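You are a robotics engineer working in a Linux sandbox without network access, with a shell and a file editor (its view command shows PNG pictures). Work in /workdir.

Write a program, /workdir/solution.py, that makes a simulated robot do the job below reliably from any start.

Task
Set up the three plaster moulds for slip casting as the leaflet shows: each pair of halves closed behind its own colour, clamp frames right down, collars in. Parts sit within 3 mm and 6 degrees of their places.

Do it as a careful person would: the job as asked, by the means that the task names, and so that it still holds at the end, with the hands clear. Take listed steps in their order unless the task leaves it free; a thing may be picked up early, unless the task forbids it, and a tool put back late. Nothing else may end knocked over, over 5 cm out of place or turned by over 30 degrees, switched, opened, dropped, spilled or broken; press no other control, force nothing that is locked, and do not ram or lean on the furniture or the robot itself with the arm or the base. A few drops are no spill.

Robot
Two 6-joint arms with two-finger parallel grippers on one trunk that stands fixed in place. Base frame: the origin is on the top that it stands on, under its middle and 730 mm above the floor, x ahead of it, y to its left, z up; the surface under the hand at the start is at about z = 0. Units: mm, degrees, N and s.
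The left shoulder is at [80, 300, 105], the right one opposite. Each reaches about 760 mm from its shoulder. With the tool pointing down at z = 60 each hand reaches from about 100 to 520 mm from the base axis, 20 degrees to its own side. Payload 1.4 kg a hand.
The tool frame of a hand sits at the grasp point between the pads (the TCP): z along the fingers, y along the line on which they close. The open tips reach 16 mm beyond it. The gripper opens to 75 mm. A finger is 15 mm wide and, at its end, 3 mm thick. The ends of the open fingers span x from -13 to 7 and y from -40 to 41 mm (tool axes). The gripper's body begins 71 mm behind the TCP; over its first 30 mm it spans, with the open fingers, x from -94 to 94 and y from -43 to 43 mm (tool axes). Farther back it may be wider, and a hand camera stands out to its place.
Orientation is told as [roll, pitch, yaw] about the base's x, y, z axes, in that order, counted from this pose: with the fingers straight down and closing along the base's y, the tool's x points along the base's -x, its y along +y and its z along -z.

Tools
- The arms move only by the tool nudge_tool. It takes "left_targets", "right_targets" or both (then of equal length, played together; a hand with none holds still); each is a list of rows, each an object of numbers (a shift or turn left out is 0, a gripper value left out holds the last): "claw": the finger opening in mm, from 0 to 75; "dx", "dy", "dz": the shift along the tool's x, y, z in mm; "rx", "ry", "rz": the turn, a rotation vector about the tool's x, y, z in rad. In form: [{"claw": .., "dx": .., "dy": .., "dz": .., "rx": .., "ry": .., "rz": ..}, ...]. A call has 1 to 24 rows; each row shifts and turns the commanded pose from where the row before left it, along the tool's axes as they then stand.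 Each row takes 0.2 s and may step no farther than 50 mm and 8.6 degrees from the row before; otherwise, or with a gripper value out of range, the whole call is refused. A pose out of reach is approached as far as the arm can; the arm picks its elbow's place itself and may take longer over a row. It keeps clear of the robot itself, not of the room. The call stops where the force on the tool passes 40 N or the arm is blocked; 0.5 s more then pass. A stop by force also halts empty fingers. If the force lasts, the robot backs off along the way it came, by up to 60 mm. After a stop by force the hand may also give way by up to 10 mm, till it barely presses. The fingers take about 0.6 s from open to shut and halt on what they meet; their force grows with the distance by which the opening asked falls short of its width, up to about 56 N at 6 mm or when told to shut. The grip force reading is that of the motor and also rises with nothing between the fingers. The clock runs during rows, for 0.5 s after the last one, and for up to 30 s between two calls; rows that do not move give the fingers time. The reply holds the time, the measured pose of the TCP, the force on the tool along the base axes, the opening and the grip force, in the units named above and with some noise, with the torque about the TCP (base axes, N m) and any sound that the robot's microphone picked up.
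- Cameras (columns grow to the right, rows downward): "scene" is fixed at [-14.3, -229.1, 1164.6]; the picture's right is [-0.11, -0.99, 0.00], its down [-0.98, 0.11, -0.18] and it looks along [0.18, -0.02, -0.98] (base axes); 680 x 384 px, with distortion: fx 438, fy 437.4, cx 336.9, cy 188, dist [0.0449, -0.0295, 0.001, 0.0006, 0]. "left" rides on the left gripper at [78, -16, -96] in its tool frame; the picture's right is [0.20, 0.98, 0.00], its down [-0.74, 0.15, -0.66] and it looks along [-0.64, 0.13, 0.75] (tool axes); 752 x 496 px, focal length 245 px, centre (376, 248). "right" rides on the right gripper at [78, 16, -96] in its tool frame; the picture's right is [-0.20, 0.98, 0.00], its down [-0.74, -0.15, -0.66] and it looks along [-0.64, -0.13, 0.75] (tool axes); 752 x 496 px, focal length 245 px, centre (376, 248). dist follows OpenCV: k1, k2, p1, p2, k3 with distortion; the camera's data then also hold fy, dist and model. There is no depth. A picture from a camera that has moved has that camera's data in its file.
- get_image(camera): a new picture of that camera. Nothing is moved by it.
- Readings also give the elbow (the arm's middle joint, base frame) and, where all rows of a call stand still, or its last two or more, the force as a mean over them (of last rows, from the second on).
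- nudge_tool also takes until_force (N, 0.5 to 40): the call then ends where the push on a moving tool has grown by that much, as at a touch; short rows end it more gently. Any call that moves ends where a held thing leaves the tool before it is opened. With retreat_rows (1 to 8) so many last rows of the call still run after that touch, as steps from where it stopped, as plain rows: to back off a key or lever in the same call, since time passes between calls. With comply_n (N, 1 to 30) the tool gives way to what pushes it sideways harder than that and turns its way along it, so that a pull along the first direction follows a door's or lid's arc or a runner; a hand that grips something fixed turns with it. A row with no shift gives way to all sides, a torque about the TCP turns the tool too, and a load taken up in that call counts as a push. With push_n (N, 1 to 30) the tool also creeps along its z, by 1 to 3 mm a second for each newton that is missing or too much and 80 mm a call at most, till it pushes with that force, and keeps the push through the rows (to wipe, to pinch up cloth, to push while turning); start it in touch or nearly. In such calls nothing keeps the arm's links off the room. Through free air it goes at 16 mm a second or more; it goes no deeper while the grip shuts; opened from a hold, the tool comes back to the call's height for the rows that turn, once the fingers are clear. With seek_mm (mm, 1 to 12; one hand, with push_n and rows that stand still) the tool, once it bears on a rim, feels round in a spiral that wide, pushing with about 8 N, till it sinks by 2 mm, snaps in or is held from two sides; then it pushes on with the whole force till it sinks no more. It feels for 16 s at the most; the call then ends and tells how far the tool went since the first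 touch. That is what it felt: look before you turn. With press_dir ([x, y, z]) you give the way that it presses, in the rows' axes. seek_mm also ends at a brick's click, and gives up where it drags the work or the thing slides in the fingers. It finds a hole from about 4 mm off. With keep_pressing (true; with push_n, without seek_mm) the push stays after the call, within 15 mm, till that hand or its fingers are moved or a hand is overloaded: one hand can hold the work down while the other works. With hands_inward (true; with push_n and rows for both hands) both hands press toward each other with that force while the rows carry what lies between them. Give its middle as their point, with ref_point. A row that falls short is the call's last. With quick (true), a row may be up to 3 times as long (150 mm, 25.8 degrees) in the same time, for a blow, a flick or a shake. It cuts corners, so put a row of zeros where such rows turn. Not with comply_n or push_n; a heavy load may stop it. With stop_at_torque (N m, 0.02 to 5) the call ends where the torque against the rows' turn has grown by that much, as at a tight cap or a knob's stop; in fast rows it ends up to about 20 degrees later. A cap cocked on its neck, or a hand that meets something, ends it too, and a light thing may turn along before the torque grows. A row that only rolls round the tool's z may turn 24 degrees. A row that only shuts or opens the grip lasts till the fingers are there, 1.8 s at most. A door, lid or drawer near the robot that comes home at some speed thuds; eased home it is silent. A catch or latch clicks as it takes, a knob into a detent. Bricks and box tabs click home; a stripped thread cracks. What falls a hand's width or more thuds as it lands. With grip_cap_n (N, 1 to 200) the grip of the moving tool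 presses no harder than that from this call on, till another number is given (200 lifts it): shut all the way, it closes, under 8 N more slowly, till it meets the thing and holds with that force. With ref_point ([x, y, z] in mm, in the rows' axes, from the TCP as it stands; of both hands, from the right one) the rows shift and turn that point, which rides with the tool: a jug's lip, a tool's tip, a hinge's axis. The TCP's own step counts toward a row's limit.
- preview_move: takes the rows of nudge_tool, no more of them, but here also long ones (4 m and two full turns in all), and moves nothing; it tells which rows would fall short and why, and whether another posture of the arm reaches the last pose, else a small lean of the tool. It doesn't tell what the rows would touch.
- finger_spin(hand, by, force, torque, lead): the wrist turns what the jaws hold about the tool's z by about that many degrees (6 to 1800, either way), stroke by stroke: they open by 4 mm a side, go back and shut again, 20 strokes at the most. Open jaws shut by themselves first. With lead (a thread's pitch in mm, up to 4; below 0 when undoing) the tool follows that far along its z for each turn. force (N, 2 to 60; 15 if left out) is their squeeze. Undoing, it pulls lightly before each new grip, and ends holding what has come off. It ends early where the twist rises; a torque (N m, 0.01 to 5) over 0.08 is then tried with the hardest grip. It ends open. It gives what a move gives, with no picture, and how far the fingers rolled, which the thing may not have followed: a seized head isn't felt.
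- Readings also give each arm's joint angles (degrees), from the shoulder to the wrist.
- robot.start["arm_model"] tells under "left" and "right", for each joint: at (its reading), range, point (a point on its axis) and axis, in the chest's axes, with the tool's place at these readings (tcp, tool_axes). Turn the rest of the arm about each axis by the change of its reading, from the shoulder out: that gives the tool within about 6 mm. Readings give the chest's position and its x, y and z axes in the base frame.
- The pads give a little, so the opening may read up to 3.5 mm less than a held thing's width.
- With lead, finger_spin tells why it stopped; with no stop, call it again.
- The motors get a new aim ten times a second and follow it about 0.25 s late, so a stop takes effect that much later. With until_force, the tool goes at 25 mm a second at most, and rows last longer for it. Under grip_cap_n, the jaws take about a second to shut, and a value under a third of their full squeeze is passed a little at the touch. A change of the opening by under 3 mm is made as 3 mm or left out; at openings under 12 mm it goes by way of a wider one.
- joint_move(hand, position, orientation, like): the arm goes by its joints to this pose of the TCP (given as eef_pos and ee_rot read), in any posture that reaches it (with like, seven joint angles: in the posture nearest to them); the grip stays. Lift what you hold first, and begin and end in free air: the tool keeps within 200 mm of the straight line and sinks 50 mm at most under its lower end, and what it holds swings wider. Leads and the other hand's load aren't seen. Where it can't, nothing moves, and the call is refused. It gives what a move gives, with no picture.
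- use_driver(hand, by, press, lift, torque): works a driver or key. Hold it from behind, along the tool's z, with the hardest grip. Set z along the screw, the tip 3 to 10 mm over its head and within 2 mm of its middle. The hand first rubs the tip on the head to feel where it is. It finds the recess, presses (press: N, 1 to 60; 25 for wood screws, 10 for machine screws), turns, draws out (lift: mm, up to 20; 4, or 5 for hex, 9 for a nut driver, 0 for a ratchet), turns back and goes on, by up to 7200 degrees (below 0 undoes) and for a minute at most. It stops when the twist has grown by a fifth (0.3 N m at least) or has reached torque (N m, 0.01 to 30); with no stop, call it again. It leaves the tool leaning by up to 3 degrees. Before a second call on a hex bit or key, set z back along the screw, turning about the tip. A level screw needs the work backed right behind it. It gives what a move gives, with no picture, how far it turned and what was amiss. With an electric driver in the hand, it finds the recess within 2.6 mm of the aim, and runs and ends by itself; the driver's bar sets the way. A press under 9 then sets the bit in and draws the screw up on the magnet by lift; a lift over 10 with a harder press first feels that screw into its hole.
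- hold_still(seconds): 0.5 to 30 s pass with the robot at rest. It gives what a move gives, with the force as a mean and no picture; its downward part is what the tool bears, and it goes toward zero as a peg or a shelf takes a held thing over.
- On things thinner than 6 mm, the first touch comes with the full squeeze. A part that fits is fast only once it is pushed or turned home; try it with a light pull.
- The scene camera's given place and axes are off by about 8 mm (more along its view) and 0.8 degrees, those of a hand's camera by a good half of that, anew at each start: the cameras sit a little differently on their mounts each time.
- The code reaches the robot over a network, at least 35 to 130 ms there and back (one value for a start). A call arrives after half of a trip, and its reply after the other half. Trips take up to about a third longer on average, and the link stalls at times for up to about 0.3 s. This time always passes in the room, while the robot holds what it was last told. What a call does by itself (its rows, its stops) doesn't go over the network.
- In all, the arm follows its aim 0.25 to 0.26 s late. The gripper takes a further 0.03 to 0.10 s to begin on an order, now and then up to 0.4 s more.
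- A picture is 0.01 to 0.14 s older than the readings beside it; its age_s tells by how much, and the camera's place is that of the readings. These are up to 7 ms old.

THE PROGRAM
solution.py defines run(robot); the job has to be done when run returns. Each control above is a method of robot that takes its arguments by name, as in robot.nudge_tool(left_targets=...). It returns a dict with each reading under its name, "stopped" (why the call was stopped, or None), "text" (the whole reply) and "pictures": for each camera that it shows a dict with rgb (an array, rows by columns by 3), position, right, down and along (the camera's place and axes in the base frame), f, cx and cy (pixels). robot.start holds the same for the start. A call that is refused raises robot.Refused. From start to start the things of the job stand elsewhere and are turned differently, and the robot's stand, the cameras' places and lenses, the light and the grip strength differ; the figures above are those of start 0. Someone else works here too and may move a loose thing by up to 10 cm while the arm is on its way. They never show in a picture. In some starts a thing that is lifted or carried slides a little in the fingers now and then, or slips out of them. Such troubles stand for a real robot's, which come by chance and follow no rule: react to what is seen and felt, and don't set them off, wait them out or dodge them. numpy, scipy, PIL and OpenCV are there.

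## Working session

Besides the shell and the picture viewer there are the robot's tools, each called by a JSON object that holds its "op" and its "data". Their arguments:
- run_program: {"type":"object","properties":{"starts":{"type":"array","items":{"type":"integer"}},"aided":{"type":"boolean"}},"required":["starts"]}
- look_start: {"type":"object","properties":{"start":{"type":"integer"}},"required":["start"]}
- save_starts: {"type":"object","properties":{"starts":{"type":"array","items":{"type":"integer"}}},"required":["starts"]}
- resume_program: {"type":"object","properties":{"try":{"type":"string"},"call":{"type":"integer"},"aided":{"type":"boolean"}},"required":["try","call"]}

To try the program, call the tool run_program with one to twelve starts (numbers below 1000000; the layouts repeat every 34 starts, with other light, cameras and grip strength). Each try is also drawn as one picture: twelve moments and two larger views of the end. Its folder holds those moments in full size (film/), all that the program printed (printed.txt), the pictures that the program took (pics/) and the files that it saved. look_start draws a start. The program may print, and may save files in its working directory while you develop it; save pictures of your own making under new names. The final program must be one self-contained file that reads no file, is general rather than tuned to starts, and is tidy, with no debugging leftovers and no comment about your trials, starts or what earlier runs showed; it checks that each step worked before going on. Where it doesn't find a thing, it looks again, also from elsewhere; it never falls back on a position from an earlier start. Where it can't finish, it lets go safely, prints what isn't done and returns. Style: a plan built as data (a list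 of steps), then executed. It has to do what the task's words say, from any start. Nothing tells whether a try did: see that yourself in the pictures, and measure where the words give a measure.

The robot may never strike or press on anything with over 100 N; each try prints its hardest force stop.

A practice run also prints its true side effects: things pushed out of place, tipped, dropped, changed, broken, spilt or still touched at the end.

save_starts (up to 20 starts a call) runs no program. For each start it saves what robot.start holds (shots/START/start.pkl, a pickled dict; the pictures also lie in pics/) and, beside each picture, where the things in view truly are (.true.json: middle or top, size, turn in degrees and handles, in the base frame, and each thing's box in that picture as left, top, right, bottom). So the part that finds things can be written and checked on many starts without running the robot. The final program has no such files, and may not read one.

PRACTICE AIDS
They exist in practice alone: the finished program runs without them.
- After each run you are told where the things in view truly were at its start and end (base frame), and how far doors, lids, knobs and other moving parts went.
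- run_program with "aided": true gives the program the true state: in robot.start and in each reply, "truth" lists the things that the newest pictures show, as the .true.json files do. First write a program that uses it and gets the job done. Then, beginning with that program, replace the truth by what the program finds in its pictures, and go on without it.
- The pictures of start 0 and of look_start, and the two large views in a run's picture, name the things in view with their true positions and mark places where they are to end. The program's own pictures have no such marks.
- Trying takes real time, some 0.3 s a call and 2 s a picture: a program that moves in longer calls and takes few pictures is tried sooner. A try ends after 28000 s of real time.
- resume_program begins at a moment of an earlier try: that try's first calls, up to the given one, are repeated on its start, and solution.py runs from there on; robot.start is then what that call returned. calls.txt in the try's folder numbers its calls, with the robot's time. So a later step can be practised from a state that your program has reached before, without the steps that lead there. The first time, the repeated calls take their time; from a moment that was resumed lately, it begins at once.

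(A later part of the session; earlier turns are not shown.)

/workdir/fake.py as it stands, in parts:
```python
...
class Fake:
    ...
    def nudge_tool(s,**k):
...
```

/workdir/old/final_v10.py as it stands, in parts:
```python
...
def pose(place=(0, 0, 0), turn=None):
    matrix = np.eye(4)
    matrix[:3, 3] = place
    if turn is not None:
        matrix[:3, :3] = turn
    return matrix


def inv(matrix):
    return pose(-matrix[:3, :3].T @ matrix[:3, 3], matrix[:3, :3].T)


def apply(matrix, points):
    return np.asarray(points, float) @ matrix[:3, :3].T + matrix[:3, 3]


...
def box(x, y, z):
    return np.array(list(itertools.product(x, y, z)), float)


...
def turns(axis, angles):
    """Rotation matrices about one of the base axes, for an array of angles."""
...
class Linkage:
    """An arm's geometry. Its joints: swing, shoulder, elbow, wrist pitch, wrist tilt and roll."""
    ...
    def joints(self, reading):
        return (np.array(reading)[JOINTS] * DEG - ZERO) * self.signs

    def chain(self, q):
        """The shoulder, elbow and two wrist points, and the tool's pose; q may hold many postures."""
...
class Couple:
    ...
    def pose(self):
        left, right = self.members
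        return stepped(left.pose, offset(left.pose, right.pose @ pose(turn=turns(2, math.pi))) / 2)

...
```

View /workdir/v/a.png

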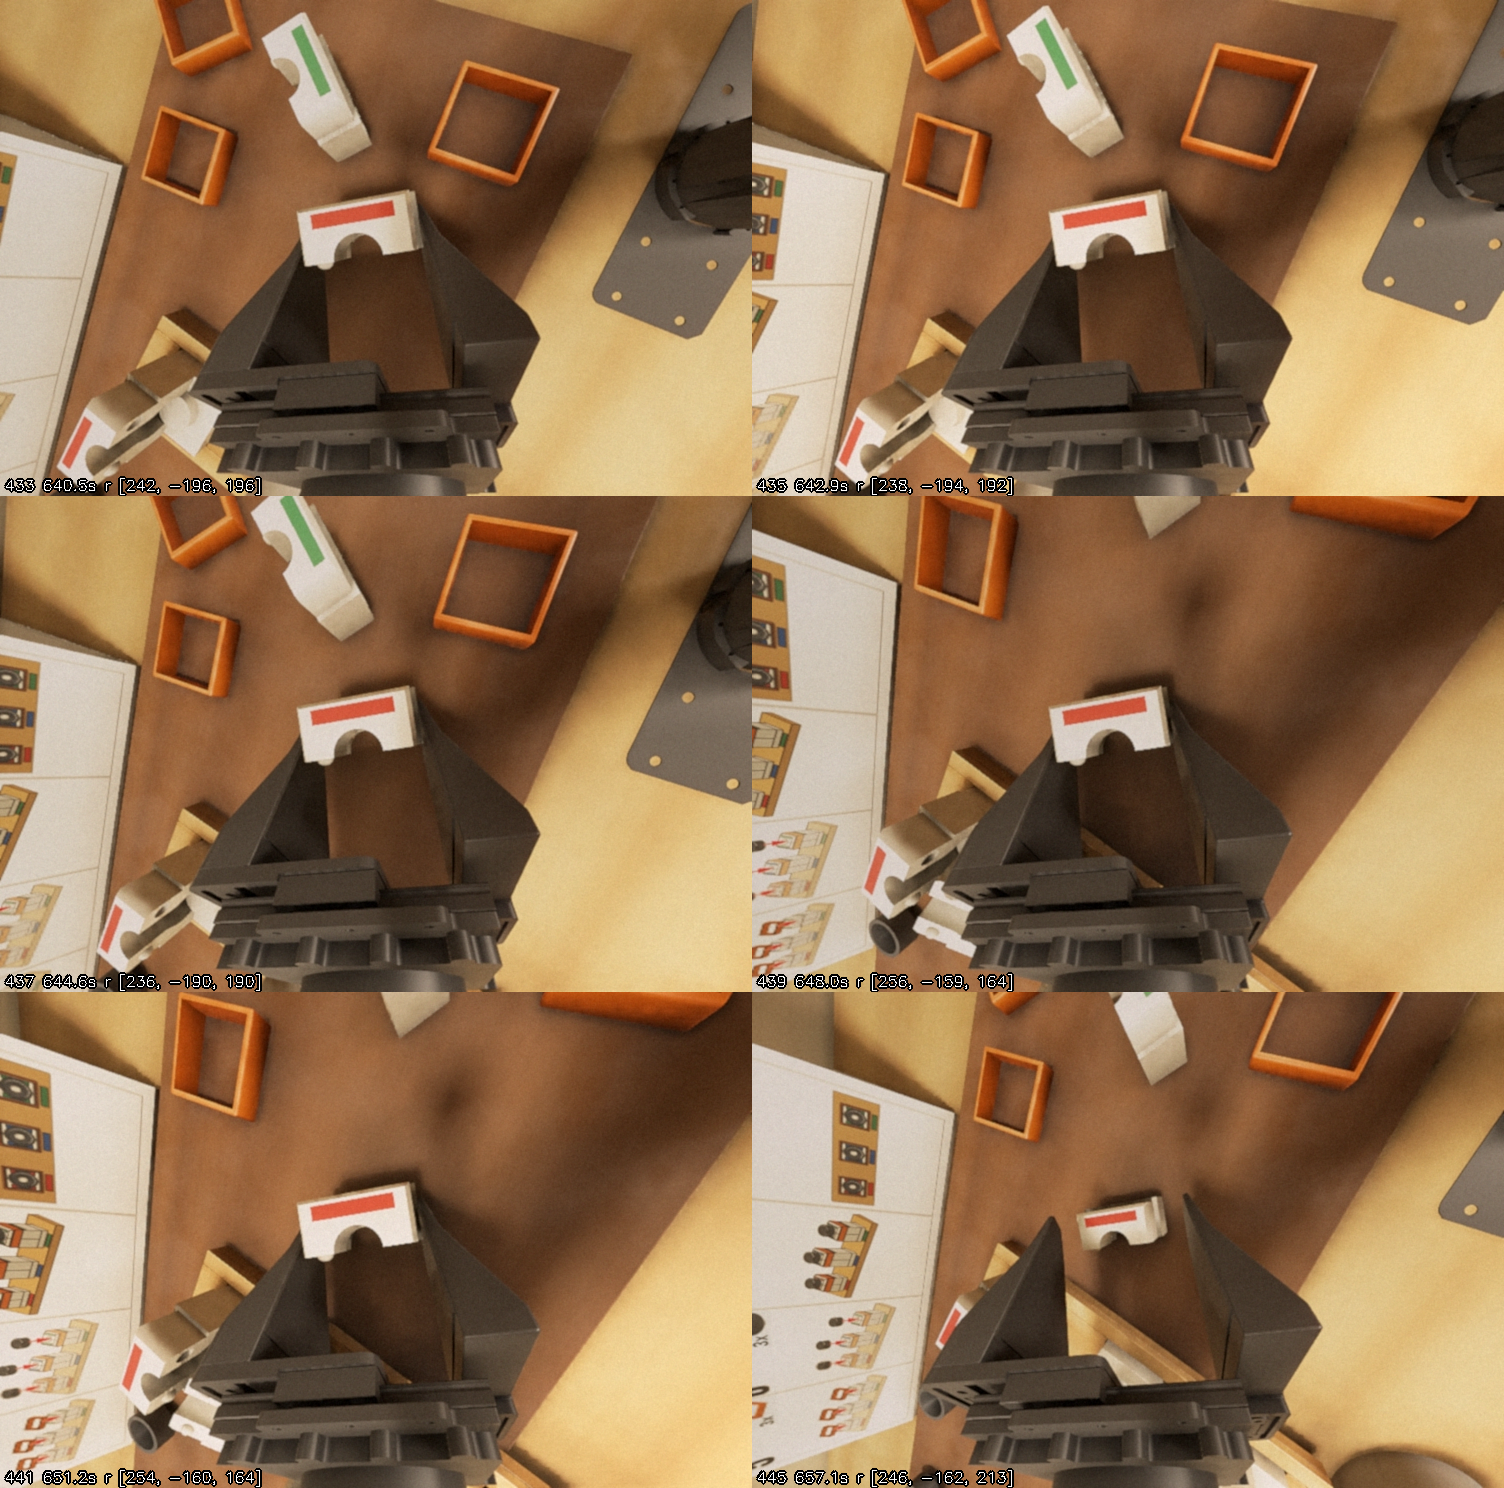

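```bash
cd /workdir; sed -n 162,211p src/i_hands.py; sed -n 30,64p src/i_hands.py; grep -n "def posture" -A22 src/e_world.py; grep -n "def tool" -A12 src/e_world.py
```

```text
    def look(self, *first):
        """Takes a picture with the working hand; gives it with the fits of the things in it."""
        view, hiders = self.sight.snap(self.arm), []
        if self.load:
            self.load.follow(view, self.world.things)
            hiders = [(self.load.thing.shape, inv(view.mount) @ self.load.pose)]
        for bed in self.world.things:
            if bed.shape is BED_SHAPE and any(thing is bed or thing.rides_on(bed) for thing in first):
                self.world.loosen(bed, self.sight.sway(bed))
        fits = self.sight.follow(view, first, hiders)
        for shape, seen in hiders:
            view.free &= ~view.painted(shape.corners, seen, 3)
        if self.load and self.load.misses == 3:
            raise Trouble(f"what the fingers hold does not look like the {self.load.thing.shape.name}")
        return view, fits

    @property
    def frame(self):
        """What the hand is steered by: its load, or else the point between its fingertips."""
        return self.load.pose if self.load else AT_BITE

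    def error(self, goal):
        return offset(self.world.tool(self.arm) @ self.frame, goal)

    def height(self, goal):
        return -self.error(goal)[2]

    def steer(self, goal, within, drag=0.0, stride=12, rest=3, **options):
        """A short, straight move to the goal. With a drag, the wrist aims that far past it, to overcome friction."""
        tool = self.world.tool(self.arm)
        q, start = self.world.posture(self.arm, goal, self.frame, within), tool @ self.frame
        if self.arm.linkage.room(q) < -2 * DEG or np.abs(q - self.arm.q).max() > 45 * DEG:
            raise Trouble("the goal is out of reach")
        slopes = lever(start[:3, 3] - tool[:3, 3]) @ self.arm.linkage.jacobian(q)
        q[3:] += np.linalg.solve(slopes[[0, 1, 5], 3:], drag * unit((goal - start)[:3, 3] * (1, 1, 0)))
        path = [q]
        if norm(goal[:3, 3] - start[:3, 3]) > 30:
            path.insert(0, self.world.posture(self.arm, stepped(start, offset(start, goal) / 2), self.frame))
        log("steer", show(offset(start, goal)), ((q - self.arm.link) / DEG).round(2), drag or "")  #DEV
        self.go(path, stride=stride, rest=rest, **options)

    def align(self, goal, within, watched, tries=4):
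        """Steers and looks until the hand is at the goal, which is worked out anew after each look."""
        for _ in range(tries):
            if (np.abs(self.error(goal())) < within).all():
                break
            self.steer(goal(), within)
            self.look(*watched)
        log("aligned", show(self.error(goal())))  #DEV
        return (np.abs(self.error(goal())) < 2.5 * within).all()
class Load:
    """A thing in the fingers. It may swing between the pads and now and then slides, but stays flat against them."""
    DISTRUST = 6                      # picture after picture has the same faults

    def __init__(self, thing, move, held):
        self.thing, self.move, self.pose, thing.absent = thing, move, held, True
        self.doubt, self.origin = self.play(1), thing.pose @ move.twin
        self.misses = 0               # how often in a row it did not show as it should

    def about_bite(self, doubt):
        arm = lever(self.pose[:3, 3] - BITE)
        return arm @ doubt @ arm.T

    def play(self, scale):
        return self.about_bite(spread((scale, 0.4, scale), (0.5, 1.5 * scale, 0.5)))

    def follow(self, view, things):
        """Mends its pose in the tool's axes by a picture."""
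        shape, axes, seen = self.thing.shape, in_axes(view.mount), inv(view.mount) @ self.pose
        near, own = in_front(view, shape, view.camera @ seen, things), axes @ self.doubt @ axes.T
        fit = fit_shape(view, shape, seen, (seen, self.DISTRUST * np.linalg.inv(own)), near, (3, 2, 2))
        if fit.support < 0.72:
            slid = max((track(view, shape, seen, axes @ self.play(scale) @ axes.T, near) for scale in (1.5, 4)),
                       key=lambda f: f.support)
            if slid.support > max(0.55, 1.25 * fit.support) and (
                    fit.support < 0.5 or slid.found.sum() > 1.27 * fit.found.sum()):      # not just by hiding edges
                fit, own = slid, axes @ self.play(1.5) @ axes.T
                log("== SLID", show(offset(self.pose, view.mount @ fit.seen)))  #DEV
        log("load", round(fit.support, 2), show(offset(self.pose, view.mount @ fit.seen)))  #DEV
        self.misses = 0 if fit.support > 0.5 else self.misses + 1
        if not self.misses:
            self.pose = view.mount @ fit.seen
            self.doubt = axes.T @ np.linalg.inv(np.linalg.inv(own) + fit.info / self.DISTRUST) @ axes
        self.doubt = self.doubt + self.about_bite(spread((0.07, 0.04, 0.07), (0.07, 0.7, 0.07)))

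106:    def posture(self, arm, goal, frame=np.eye(4), slack=None):
107-        """The posture that truly brings a frame that rides on the tool to the goal.
108-
109-        Given some slack, the big joints, which move by jerks, stay at rest where the others will do.
110-        """
111-        offsets = self.errors[arm.hand][0]
112-        fresh = arm.linkage.solve(goal @ inv(frame)) - offsets
113-        tries = [] if slack is None else [(arm.link, [3, 4, 5]), (arm.link, [1, 3, 4, 5])]
114-        weights = np.ones(6) if slack is None else 1 / slack
115-        for q, joints in [*tries, (fresh if np.isfinite(fresh).all() else arm.link, list(range(6)))]:
116-            q = q.copy()
117-            for _ in range(5):
118-                tool = self.tool(arm, q)
119-                error = weights * offset(tool @ frame, goal)
120-                slopes = weights[:, None] * (lever(tool[:3, :3] @ frame[:3, 3]) @ arm.linkage.jacobian(q + offsets))
121-                q[joints] += np.linalg.lstsq(slopes[:, joints], error, rcond=None)[0].clip(-0.3, 0.3)
122-            if np.abs(error).max() < 0.75 and arm.linkage.room(q) > 2 * DEG:
123-                break
124-        return q
125-
126-    def advance(self, arm):
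127-        """Lets the part of the arm's error that can't be foreseen fade as the arm moves."""
128-        travel = np.abs(arm.q - self.last_postures[arm.hand])
97:    def tool(self, arm, q=None):
98-        """The tool's true pose now, or in another posture with the play in its middle."""
99-        offsets, play, stand, hand, rest = self.errors[arm.hand]
100-        plain = arm.linkage.tool((arm.q - play * arm.lash if q is None else q) + offsets)
101-        return stepped(plain, lever(plain[:3, 3] - arm.linkage.base) @ stand + in_axes(plain).T @ hand + rest)
102-
103-    def camera(self, arm):
104-        return self.tool(arm) @ arm.mount
105-
106-    def posture(self, arm, goal, frame=np.eye(4), slack=None):
107-        """The posture that truly brings a frame that rides on the tool to the goal.
108-
109-        Given some slack, the big joints, which move by jerks, stay at rest where the others will do.
```

```bash
cd /workdir; cmp solution.py old/final_v10.py && cat > solution.py <<'E'
def run(robot):
    print(robot.start["text"][:1800])
    print(robot.hold_still(seconds=0.5)["text"][:900])
    print(robot.nudge_tool(right_targets=[{}, {}, {}])["text"][:900])
E
```

```text
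(no output)
```

{"op": "resume_program", "data": {"try": "029_start314", "call": 432}}

```text
start 314: the program ran to its end; ended at 643 s after 2 calls; force stops 0; side effects: mould half01 is still touched; mould half11 is still touched; picture: runs/031_start314/film.png
truly, at the start (base frame, mm): casting bed middle [230.0, 2.0, 18.0], turned 171.0 degrees; mould foot middle [-9.0, 137.0, 12.0], turned 5.0 degrees; short mould half middle [227.0, 255.0, 32.0], turned 153.0 degrees; short mould half middle [212.0, -367.0, 29.0], turned -129.0 degrees; clamp frame middle [205.0, -280.0, 17.0], turned -90.0 degrees; pouring collar middle [419.0, 153.0, 22.0], turned -34.0 degrees; mould foot middle [205.0, -138.0, 21.0], turned 117.0 degrees; tall mould half middle [305.0, -176.0, 44.0], turned 90.0 degrees; tall mould half middle [305.0, 401.0, 44.0], turned -90.0 degrees; clamp frame middle [405.0, -190.0, 17.0], turned -90.0 degrees; pouring collar middle [420.0, 327.0, 22.0], turned 170.0 degrees; mould foot middle [120.0, 433.0, 17.0], turned -137.0 degrees; medium mould half middle [305.0, -256.0, 38.0], turned -134.0 degrees; medium mould half middle [305.0, 343.0, 38.0], turned -90.0 degrees; clamp frame middle [427.0, -289.0, 17.0], turned -143.0 degrees; pouring collar middle [405.0, 400.0, 22.0], turned -90.0 degrees
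truly, at the end (base frame, mm): casting bed middle [231.0, 6.0, 18.0], turned 170.0 degrees; mould foot middle [332.0, -16.0, 31.0], turned 169.0 degrees; short mould half middle [347.0, -19.0, 61.0], turned -11.0 degrees; short mould half middle [246.0, -191.0, 64.0], turned -59.0 degrees; clamp frame middle [205.0, -280.0, 17.0], turned -90.0 degrees; pouring collar middle [419.0, 153.0, 22.0], turned -34.0 degrees; mould foot middle [231.0, 4.0, 31.0], turned -10.0 degrees; tall mould half middle [244.0, 2.0, 73.0], turned -11.0 degrees; tall mould half middle [219.0, 7.0, 73.0], turned 168.0 degrees; clamp frame middle [405.0, -190.0, 17.0], turned -90.0 degrees; pouring collar middle [420.0, 327.0, 22.0], turned 170.0 degrees; mould foot middle [126.0, 23.0, 31.0], turned 170.0 degrees; medium mould half middle [305.0, -256.0, 38.0], turned -134.0 degrees; medium mould half middle [140.0, 21.0, 67.0], turned -9.0 degrees; clamp frame middle [427.0, -289.0, 17.0], turned -143.0 degrees; pouring collar middle [405.0, 400.0, 22.0], turned -90.0 degrees
4.6
left_finger_force: 0.0
left_joint angles: [-46.1, -2.0, 0.0, 87.8, 80.6, 89.1, -0.7]
left_elbow: [68.0, 308.0, 369.0]
right_eef_pos: [253.6, -192.0, 71.9]
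right_ee_rot: [2.9, 40.1, 123.4]
right_contact_force: [-1.8, -1.0, 2.7]
right_mean force: [-0.97, -0.16, 3.27]
right_wrist_torque: [-0.08, 0.0, -0.01]
right_grip_width: 55.6
right_finger_force: 30.5
right_joint angles: [61.9, 11.6, 0.0, 122.0, 71.0, 122.8, -53.2]
right_elbow: [94.1, -234.9, 364.0]
right joints allow a turn about the tool's z of: [180.0, -60.0]
the right forearm leant on something, up to 15 N
chest position: [0.2, 0.1, 105.0]
chest axes: [[1.0, 0.0, 0.0001], [0.0, 1.0, 0.0], [-0.0001, 0.0, 1.0]]
hardest press of base, trunk or arm so far: 34 N
clock: 641.5
left_eef_pos: [245.0, 489.3, 202.8]
left_ee_rot: [-0.7, -13.6, 45.4]
left_contact_force: [-0.2, 0.9, 0.9]
left_mean force: [0.45, 0.44, 0.21]
left_wrist_torque: [-0.03, 0.01, -0.02]
left_grip_width: 74.6
left_finger_force: 0.1
left_joint angles: [-46.1, -2.0, 0.0, 87.8, 80.6, 89.1, -0.7]
left_elbow: [68.0, 308.0, 369.0]
right_eef_pos: [253.7, -191.9, 71.8]
right_ee_rot: [2.8, 40.1, 123.4]
right_contact_force: [-1.3, -1.4, 4.1]
right_mean force: [-1.11, -0.88, 3.41]
right_wrist_torque: [-0.03, 0.02, 0.05]
right_grip_width: 55.6
right_finger_force: 30.3
right_joint angles: [61.8, 11.6, 0.0, 122.0, 70.9, 122.8, -53.2]
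right_elbow: [95.0, -235.0, 363.9]
the right forearm leant on something, up to 13 N
chest position: [0.2, 0.1, 105.0]
chest axes: [[1.0, 0.0, 0.0001], [0.0, 1.0, 0.0], [-0.0001, 0.0, 1.0]]
hardest press of base, trunk or arm so far: 34 N
clock: 642.7
left_eef_pos: [245.0, 489.3, 202.8]
left_ee_rot: [-0.7, -13.6, 45.4]
left_contact_force: [1.1, 0.4, 0.9]
left_mean force: [0.59, 0.08, 0.16]
left_wrist_torque: [0.02, -0.01, 0.01]
left_grip_width: 74.6
left_finger_force: 0.1
left_joint angles: [-46.1, -2.0, 0.0, 87.8, 80.6, 89.1, -0.7]
left_elbow: [68.0, 308.0, 369.0]
right_eef_pos: [253.8, -191.7, 71.6]
right_ee_rot: [2.7, 40.0, 123.3]
right_contact_force: [-0.8, -1.3, 3.6]
right_mean force: [-1.05, -0.98, 3.48]
right_wrist_torque: [-0.02, 0.05, 0.0]
right_grip_width: 55.6
right_finger_force: 30.2
right_joint angles: [61.8, 11.6, 0.0, 122.1, 70.8, 122.8, -53.2]
right_elbow: [95.0, -235.0, 363.9]
right joints allow a turn about the tool's z of: [180.0, -60.0]
the right forearm leant on something, up to 12 N
chest position: [0.2, 0.1, 105.0]
chest axes: [[1.0, 0.0, 0.0001], [0.0, 1.0, 0.0], [-0.0001, 0.0, 1.0]]
hardest press
```

{"op": "resume_program", "data": {"try": "029_start314", "call": 436}}

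```text
start 314: the program ran to its end; ended at 647 s after 2 calls; force stops 0; side effects: mould half01 is still touched; mould half11 is still touched; mould half01 does not stay where it was left; picture: runs/032_start314/film.png
truly, at the start (base frame, mm): casting bed middle [230.0, 2.0, 18.0], turned 171.0 degrees; mould foot middle [-9.0, 137.0, 12.0], turned 5.0 degrees; short mould half middle [227.0, 255.0, 32.0], turned 153.0 degrees; short mould half middle [212.0, -367.0, 29.0], turned -129.0 degrees; clamp frame middle [205.0, -280.0, 17.0], turned -90.0 degrees; pouring collar middle [419.0, 153.0, 22.0], turned -34.0 degrees; mould foot middle [205.0, -138.0, 21.0], turned 117.0 degrees; tall mould half middle [305.0, -176.0, 44.0], turned 90.0 degrees; tall mould half middle [305.0, 401.0, 44.0], turned -90.0 degrees; clamp frame middle [405.0, -190.0, 17.0], turned -90.0 degrees; pouring collar middle [420.0, 327.0, 22.0], turned 170.0 degrees; mould foot middle [120.0, 433.0, 17.0], turned -137.0 degrees; medium mould half middle [305.0, -256.0, 38.0], turned -134.0 degrees; medium mould half middle [305.0, 343.0, 38.0], turned -90.0 degrees; clamp frame middle [427.0, -289.0, 17.0], turned -143.0 degrees; pouring collar middle [405.0, 400.0, 22.0], turned -90.0 degrees
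truly, at the end (base frame, mm): casting bed middle [232.0, 8.0, 18.0], turned 170.0 degrees; mould foot middle [334.0, -14.0, 31.0], turned 169.0 degrees; short mould half middle [349.0, -17.0, 61.0], turned -11.0 degrees; short mould half middle [248.0, -177.0, 58.0], turned -62.0 degrees; clamp frame middle [205.0, -279.0, 17.0], turned -90.0 degrees; pouring collar middle [419.0, 153.0, 22.0], turned -34.0 degrees; mould foot middle [233.0, 6.0, 32.0], turned -10.0 degrees; tall mould half middle [249.0, 4.0, 73.0], turned -15.0 degrees; tall mould half middle [223.0, 14.0, 74.0], turned 158.0 degrees; clamp frame middle [405.0, -190.0, 17.0], turned -90.0 degrees; pouring collar middle [420.0, 327.0, 22.0], turned 170.0 degrees; mould foot middle [128.0, 25.0, 31.0], turned 170.0 degrees; medium mould half middle [305.0, -255.0, 38.0], turned -134.0 degrees; medium mould half middle [141.0, 24.0, 67.0], turned -9.0 degrees; clamp frame middle [427.0, -289.0, 17.0], turned -143.0 degrees; pouring collar middle [405.0, 400.0, 22.0], turned -90.0 degrees
.6
left_finger_force: 0.0
left_joint angles: [-46.1, -2.0, 0.0, 87.8, 80.6, 89.1, -0.7]
left_elbow: [68.0, 308.0, 369.0]
right_eef_pos: [253.4, -182.8, 66.0]
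right_ee_rot: [-1.1, 39.8, 117.3]
right_contact_force: [-3.0, -5.0, 8.7]
right_mean force: [-2.22, -4.67, 9.42]
right_wrist_torque: [-0.11, 0.04, 0.03]
right_grip_width: 55.6
right_finger_force: 30.5
right_joint angles: [62.3, 14.3, 0.0, 120.0, 70.3, 122.3, -48.2]
right_elbow: [100.1, -224.9, 361.0]
right joints allow a turn about the tool's z of: [180.0, -70.0]
the right forearm leant on something, up to 35 N
chest position: [0.2, 0.1, 105.0]
chest axes: [[1.0, 0.0, 0.0003], [0.0, 1.0, 0.0], [-0.0003, 0.0, 1.0]]
hardest press of base, trunk or arm so far: 35 N
clock: 645.6
left_eef_pos: [245.0, 489.3, 202.8]
left_ee_rot: [-0.7, -13.6, 45.4]
left_contact_force: [-0.2, 0.9, 0.9]
left_mean force: [0.44, 0.43, 0.2]
left_wrist_torque: [-0.03, 0.01, -0.02]
left_grip_width: 74.6
left_finger_force: 0.1
left_joint angles: [-46.1, -2.0, 0.0, 87.8, 80.6, 89.1, -0.7]
left_elbow: [68.0, 308.0, 369.0]
right_eef_pos: [253.8, -181.4, 65.0]
right_ee_rot: [-1.5, 39.6, 117.1]
right_contact_force: [-2.2, -5.0, 9.3]
right_mean force: [-2.0, -4.56, 9.68]
right_wrist_torque: [-0.1, 0.02, 0.04]
right_grip_width: 55.6
right_finger_force: 30.2
right_joint angles: [62.3, 14.4, 0.0, 119.9, 69.9, 122.3, -48.1]
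right_elbow: [100.1, -224.0, 361.2]
the right forearm leant on something, up to 34 N
chest position: [0.2, 0.1, 105.0]
chest axes: [[1.0, 0.0, 0.0003], [0.0, 1.0, 0.0], [-0.0003, 0.0, 1.0]]
hardest press of base, trunk or arm so far: 35 N
clock: 646.8
left_eef_pos: [245.0, 489.2, 202.8]
left_ee_rot: [-0.7, -13.6, 45.4]
left_contact_force: [1.0, -0.4, 0.2]
left_mean force: [0.37, 0.2, 0.08]
left_wrist_torque: [0.04, 0.01, 0.01]
left_grip_width: 74.6
left_finger_force: 0.1
left_joint angles: [-46.1, -2.0, 0.0, 87.8, 80.6, 89.1, -0.7]
left_elbow: [68.0, 308.0, 369.0]
right_eef_pos: [254.7, -180.2, 64.0]
right_ee_rot: [-1.9, 39.4, 116.8]
right_contact_force: [-1.0, -3.4, 9.2]
right_mean force: [-2.38, -4.66, 9.26]
right_wrist_torque: [-0.1, 0.02, 0.05]
right_grip_width: 55.6
right_finger_force: 30.4
right_joint angles: [62.3, 14.5, 0.0, 119.9, 69.5, 122.3, -48.1]
right_elbow: [100.1, -224.0, 361.2]
right joints allow a turn about the tool's z of: [180.0, -70.0]
the right forearm leant on something, up to 33 N
chest position: [0.2, 0.1, 105.0]
chest axes: [[1.0, 0.0, 0.0003], [0.0, 1.0, 0.0], [-0.0003, 0.0, 1.0]]
hardest press
```

```bash
cd /workdir; cp solution.py stub.py; cp old/final_v10.py solution.py
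```

```text
(no output)
```

```bash
cd /workdir; cmp solution.py old/final_v10.py; cat x_dev.py | head -120; grep -l "leant" runs/*/log.txt | wc -l; grep -c "leant\|hardest" runs/027_*/log.txt
```

```text
import pickle as _pk, time as _tm, traceback as _tb
_L=dict(f=None,views=[],n=0,scenes=[],drives=[],cap=globals().get('CAP',1750))
def show(e): return '['+' '.join('%.1f'%v for v in np.asarray(e)*[1,1,1,57.3,57.3,57.3])+']'
def log(*a):
    if _L['f']: 
        with np.printoptions(precision=2,suppress=True,linewidth=200): print(*['%.2f'%x if isinstance(x,float) else x for x in a],file=_L['f'],flush=True)
def log_drive(paths,count,r):
    import re
    t=' | '.join(l for l in r.get('text','').splitlines() if l.strip() and not re.match(r'(left_|right_|clock|chest|left joints|right joints)',l))
    if r['clock']>_L.get('cap',1e9): raise RuntimeError('clock cap')
    for a in paths:
        log('  drive',a.hand[0],count,'t%.1f'%r['clock'],'F',np.round(a.force).astype(int),'w%.1f'%a.opening,'behind',(a.behind/DEG).round(1),'h',a.heading.astype(int),t[:400] if t!=_L.get('t') else '');_L['t']=t
        _L['drives'].append(dict(hand=a.hand,q=a.q,behind=a.behind,aim=a.aim.copy(),friction=a.friction.copy(),heading=a.heading,text=r.get('text'),clock=r['clock']))
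def note_view(v,r=None):
    v.n=_L['n'];_L['n']+=1
    if r and r.get('truth'): _L.setdefault('truth',{})[v.n]=r['truth']
def log_view(v,fits,hiders):
    if not _L['f']: return
    _L['views'].append(dict(n=v.n,hand=v.hand,q=v.q,lash=v.lash,camera=v.camera,mount=v.mount,fits=[(t.shape.name,f.seen,f.support,f.length,inv(v.camera)@t.pose) for t,f in fits.items()],load=[(s.name,T) for s,T in hiders]))
    if v.n>21: log('look',v.n,' '.join('%s:%d'%(t.shape.name.replace(' half','')[:5],100*f.support) for t,f in list(fits.items())[:7]))
def log_scene(job,say=1):
    _L['scenes'].append(dict(n=_L['n'],things=[(t.shape.name,t.pose) for t in job.world.things if not t.absent],H=job.sight.cloth if say else None,errors={k:v.copy() for k,v in job.world.errors.items()}))
    if say: log('== SCENE missing',[s.name for s in job.sight.missing()])
_run=globals().get('run')
def run(robot):
    _L['f']=open('log.txt','w');t0=_tm.process_time()
    try: _run(robot)
    except Exception: log('== CRASH',_tb.format_exc());print('CRASH')
    finally:
        log('== END cpu',_tm.process_time()-t0);_pk.dump(dict(views=_L['views'],scenes=_L['scenes'],drives=_L['drives'],truth=_L.get('truth'),start={k:v for k,v in _L.get('start0',robot).start.items() if k!='pictures'}),open('log.pkl','wb'))
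3
runs/027_start272/log.txt:0
runs/027_start274/log.txt:0
runs/027_start276/log.txt:0
runs/027_start277/log.txt:0
runs/027_start278/log.txt:0
runs/027_start279/log.txt:0
runs/027_start280/log.txt:0
runs/027_start281/log.txt:0
runs/027_start282/log.txt:0
runs/027_start283/log.txt:0
runs/027_start292/log.txt:0
runs/027_start304/log.txt:0
```

```bash
cd /workdir; ls runs/031_start314 runs/031_start314/film runs/031_start314/pics; python - <<'E'
import cv2,glob
im=cv2.imread('/workdir/runs/031_start314/film.png'); print(im.shape)
f=sorted(glob.glob('/workdir/runs/031_start314/film/*.png'))[-1]
im=cv2.imread(f); h,w=im.shape[:2]
cv2.imwrite('/workdir/v/a.png',cv2.resize(im[60:300,220:520],None,fx=4.5,fy=4.5,interpolation=cv2.INTER_CUBIC))
E
```

```text
runs/031_start314:
calls.txt
film
film.png
printed.txt
solution.py

runs/031_start314/film:
00_0s.png
01_23s.png
02_78s.png
03_101s.png
04_126s.png
05_160s.png
06_210s.png
07_263s.png
08_339s.png
09_427s.png
10_530s.png
11_643s.png
(1000, 1280, 3)ls: cannot access 'runs/031_start314/pics': No such file or directory
```

View /workdir/v/a.png

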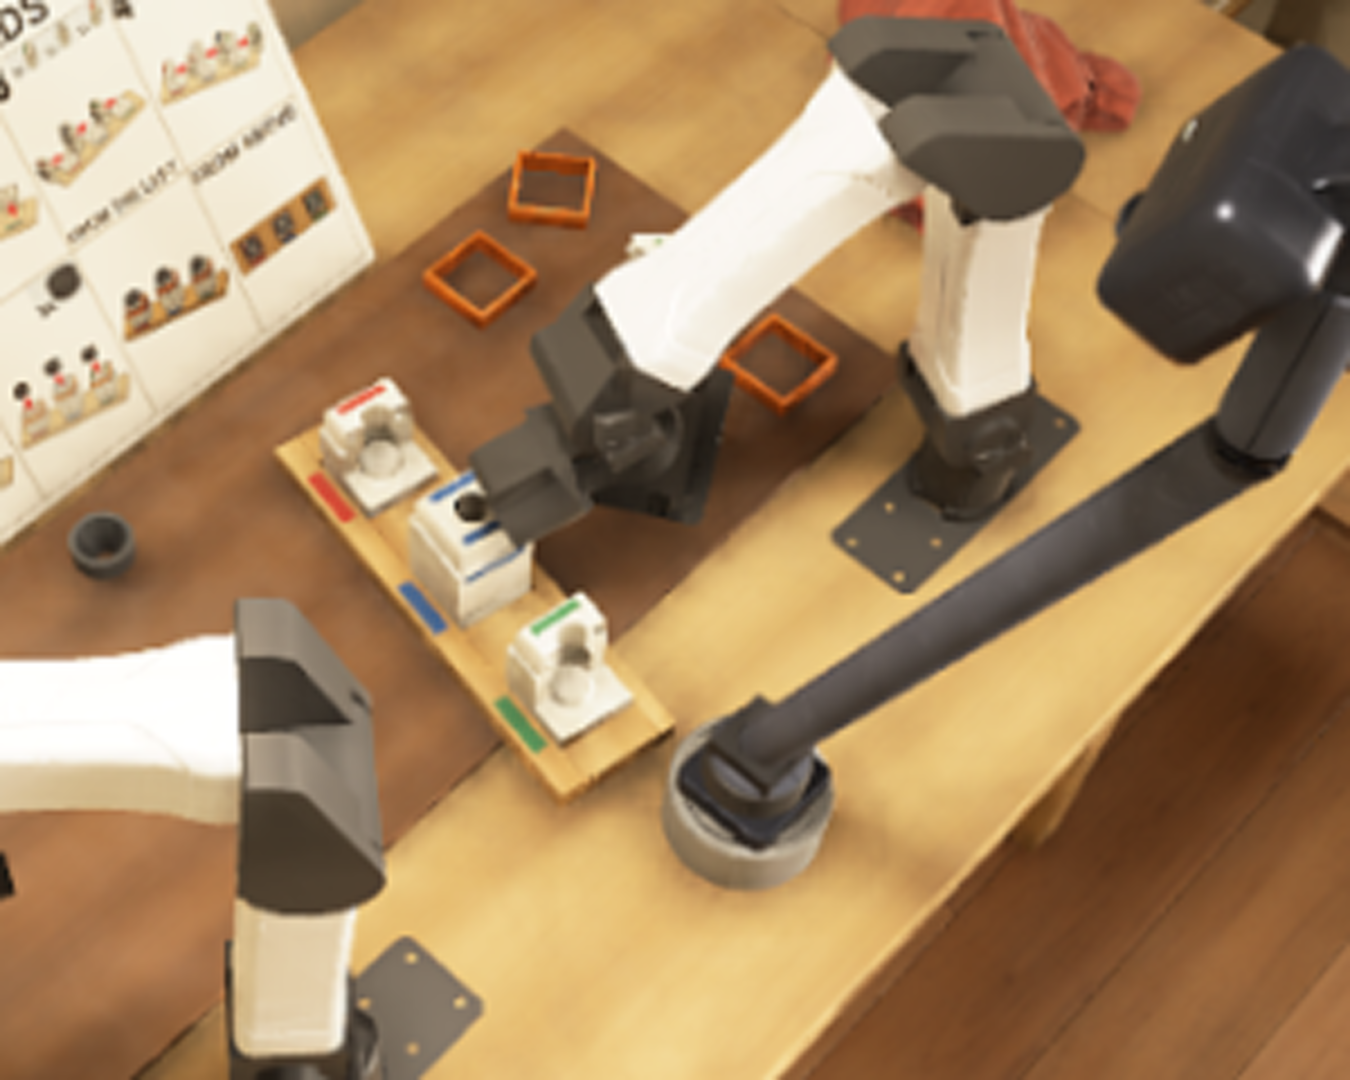

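```bash
cd /workdir; export OMP_NUM_THREADS=1; for f in $(grep -l "leant" runs/*/log.txt); do echo $f $(grep -c leant $f); grep -o "t[0-9.]* F.*leant[^|]*" $f | sed 's/behind.*h \[.*\]//' | head -4 | cut -c1-200; done; ls runs/*/log.txt | wc -l; ls shots | tr '\n' ' '; grep -n "^class Picture" -A45 src/c_fit.py | head -80
```

```text
runs/018_start38/log.txt 1
t599.3 F [-1 -2  1] w71.1  the right forearm leant on something, up to 9 N
runs/018_start39/log.txt 1
t170.0 F [-1  0  2] w71.4  the left forearm leant on something, up to 4 N
runs/023_start238/log.txt 2
t533.6 F [1 3 2] w55.8  the left forearm leant on something, up to 8 N
t535.7 F [1 3 2] w55.8  the left forearm leant on something, up to 9 N
101
0 1 10 11 12 13 14 15 16 17 18 19 2 20 21 22 23 24 25 26 27 28 29 3 30 31 314 32 33 34 35 4 5 6 7 8 9 46:class Picture:
47-    def __init__(self, data):
48-        self.rgb = np.asarray(data["rgb"]) if "KEEP" in globals() else None  #DEV
49-        self.smooth = cv2.GaussianBlur(np.asarray(data["rgb"], np.int16) * FINE, (0, 0), 0.7)
50-        self.f, self.middle = data["f"], np.array([data["cx"], data["cy"]]) - 0.5
51-        self.size = np.array(self.smooth.shape[1::-1])
52-        u, _, vt = np.linalg.svd(np.column_stack([data["right"], data["down"], data["along"]]))
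53-        self.camera = pose(data["position"], u @ vt)
54-        self.free = np.ones(self.smooth.shape[:2], bool)
55-        self.responses = None
56-
57-    def tints(self, gains=1.0):
58-        """For each pixel: its log ratios of green to red and of blue to green, less the board's; and its brightness."""
59-        image = np.minimum(self.smooth * np.float32(gains / FINE), 255)
60-        red, green, blue = np.moveaxis(np.log(image + 6), 2, 0)
61-        return green - red + 0.35, blue - green + 0.39, image.max(2)
62-
63-    def painted(self, solids, seen, grow=0):
64-        """A mask of where convex solids show."""
65-        mask = np.zeros(self.free.shape, np.uint8)
66-        for corners in solids:
67-            there = apply(seen, corners)
68-            if there[:, 2].min() > 5:
69-                outline = cv2.convexHull(self.pixels(there).clip(-9000, 9000).astype(np.float32))
70-                cv2.fillConvexPoly(mask, (outline * 8).round().astype(np.int32), 1, shift=3)
71-        if grow:
72-            mask = cv2.dilate(mask, disc(grow))
73-        return mask > 0
74-
75-    def edge_maps(self):
76-        """For eight directions, how clearly an edge with that normal passes near each pixel."""
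77-        if self.responses is None:
78-            image = cv2.GaussianBlur(self.smooth.astype(np.float32) / FINE, (0, 0), 0.7)
79-            gx, gy = (cv2.Sobel(image, -1, *order, scale=1 / 8) for order in ((1, 0), (0, 1)))
80-            add = np.ones((1, 3), np.float32)
81-            xx, xy, yy = (cv2.transform(a, add) for a in (gx * gx, gx * gy, gy * gy))
82-            least = 1.2 + 0.003 * cv2.transform(image, add)
83-            strength = np.clip((np.sqrt(xx + yy) / least - 1) / 2.5, 0, 1) * self.free
84-            maps = []
85-            for turn in np.arange(8) * math.pi / 8:
86-                c, s = math.cos(turn), math.sin(turn)
87-                share = (c * c * xx + 2 * c * s * xy + s * s * yy) / (xx + yy + 1e-6)
88-                share *= share
89-                maps.append(cv2.GaussianBlur(strength * share * share, (0, 0), 1.0))
90-            maps = 127 * np.array(maps)
91-            maps = (maps - 0.6 * maps.mean(0)).round().astype(np.int8)
```

```bash
cd /workdir; export OMP_NUM_THREADS=1; cat > t_house.py <<'E'
import sys,pickle,json,glob,numpy as np,importlib.util,cv2
spec=importlib.util.spec_from_file_location('m','old/final_v10.py'); m=importlib.util.module_from_spec(spec); sys.modules['m']=m; spec.loader.exec_module(m)
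ims=[];S=7
B=m.box((-100,-35),(-32,32),(-32,32))
for s in (0,1,2,3,4,5):
  st=pickle.load(open(f'shots/{s}/start.pkl','rb')); d=st['pictures']['scene']
  for hand in ('left','right'):
    L=m.Linkage(st['arm_model'][hand],np.array(st['chest position'])); q=L.joints(st[f'{hand}_joint angles']); p=L.chain(q)[0]
    F=m.pose(p[3],m.turns(2,q[0])@m.turns(1,q[1:4].sum()))
    cam=m.pose(d['position'],np.column_stack([d['right'],d['down'],d['along']]))
    def px(P):
        c=m.apply(m.inv(cam),np.atleast_2d(P)); K=np.array([[d['f'],0,d['cx']],[0,d.get('fy',d['f']),d['cy']],[0,0,1.]])
        return cv2.projectPoints(c,np.zeros(3),np.zeros(3),K,np.array(d.get('dist',[0]*5),float))[0][:,0]
    c=px(m.apply(F,[-40,0,0]))[0]; x0,y0=int(c[0])-32,int(c[1])-32
    im=cv2.copyMakeBorder(np.asarray(d['rgb'])[...,::-1],100,100,100,100,0)[y0+100:y0+164,x0+100:x0+164]
    if im.shape[:2]!=(64,64): continue
    im=cv2.resize((255*(im/255.)**.6).astype(np.uint8),None,fx=S,fy=S,interpolation=cv2.INTER_CUBIC)
    P=(px(m.apply(F,B))-[x0,y0])*S
    cv2.polylines(im,[cv2.convexHull(P.astype(np.int32))],True,(0,255,0),1)
    for k in (2,3): cv2.circle(im,tuple(((px(p[k])[0]-[x0,y0])*S).astype(int).tolist()),3,(0,0,255) if k==3 else (255,0,0),-1)
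    ims.append(im)
while len(ims)%4: ims.append(ims[0]*0)
cv2.imwrite('v/a.png',np.vstack([np.hstack(ims[i:i+4]) for i in range(0,len(ims),4)]))
E
python t_house.py
```

```text
(no output)
```

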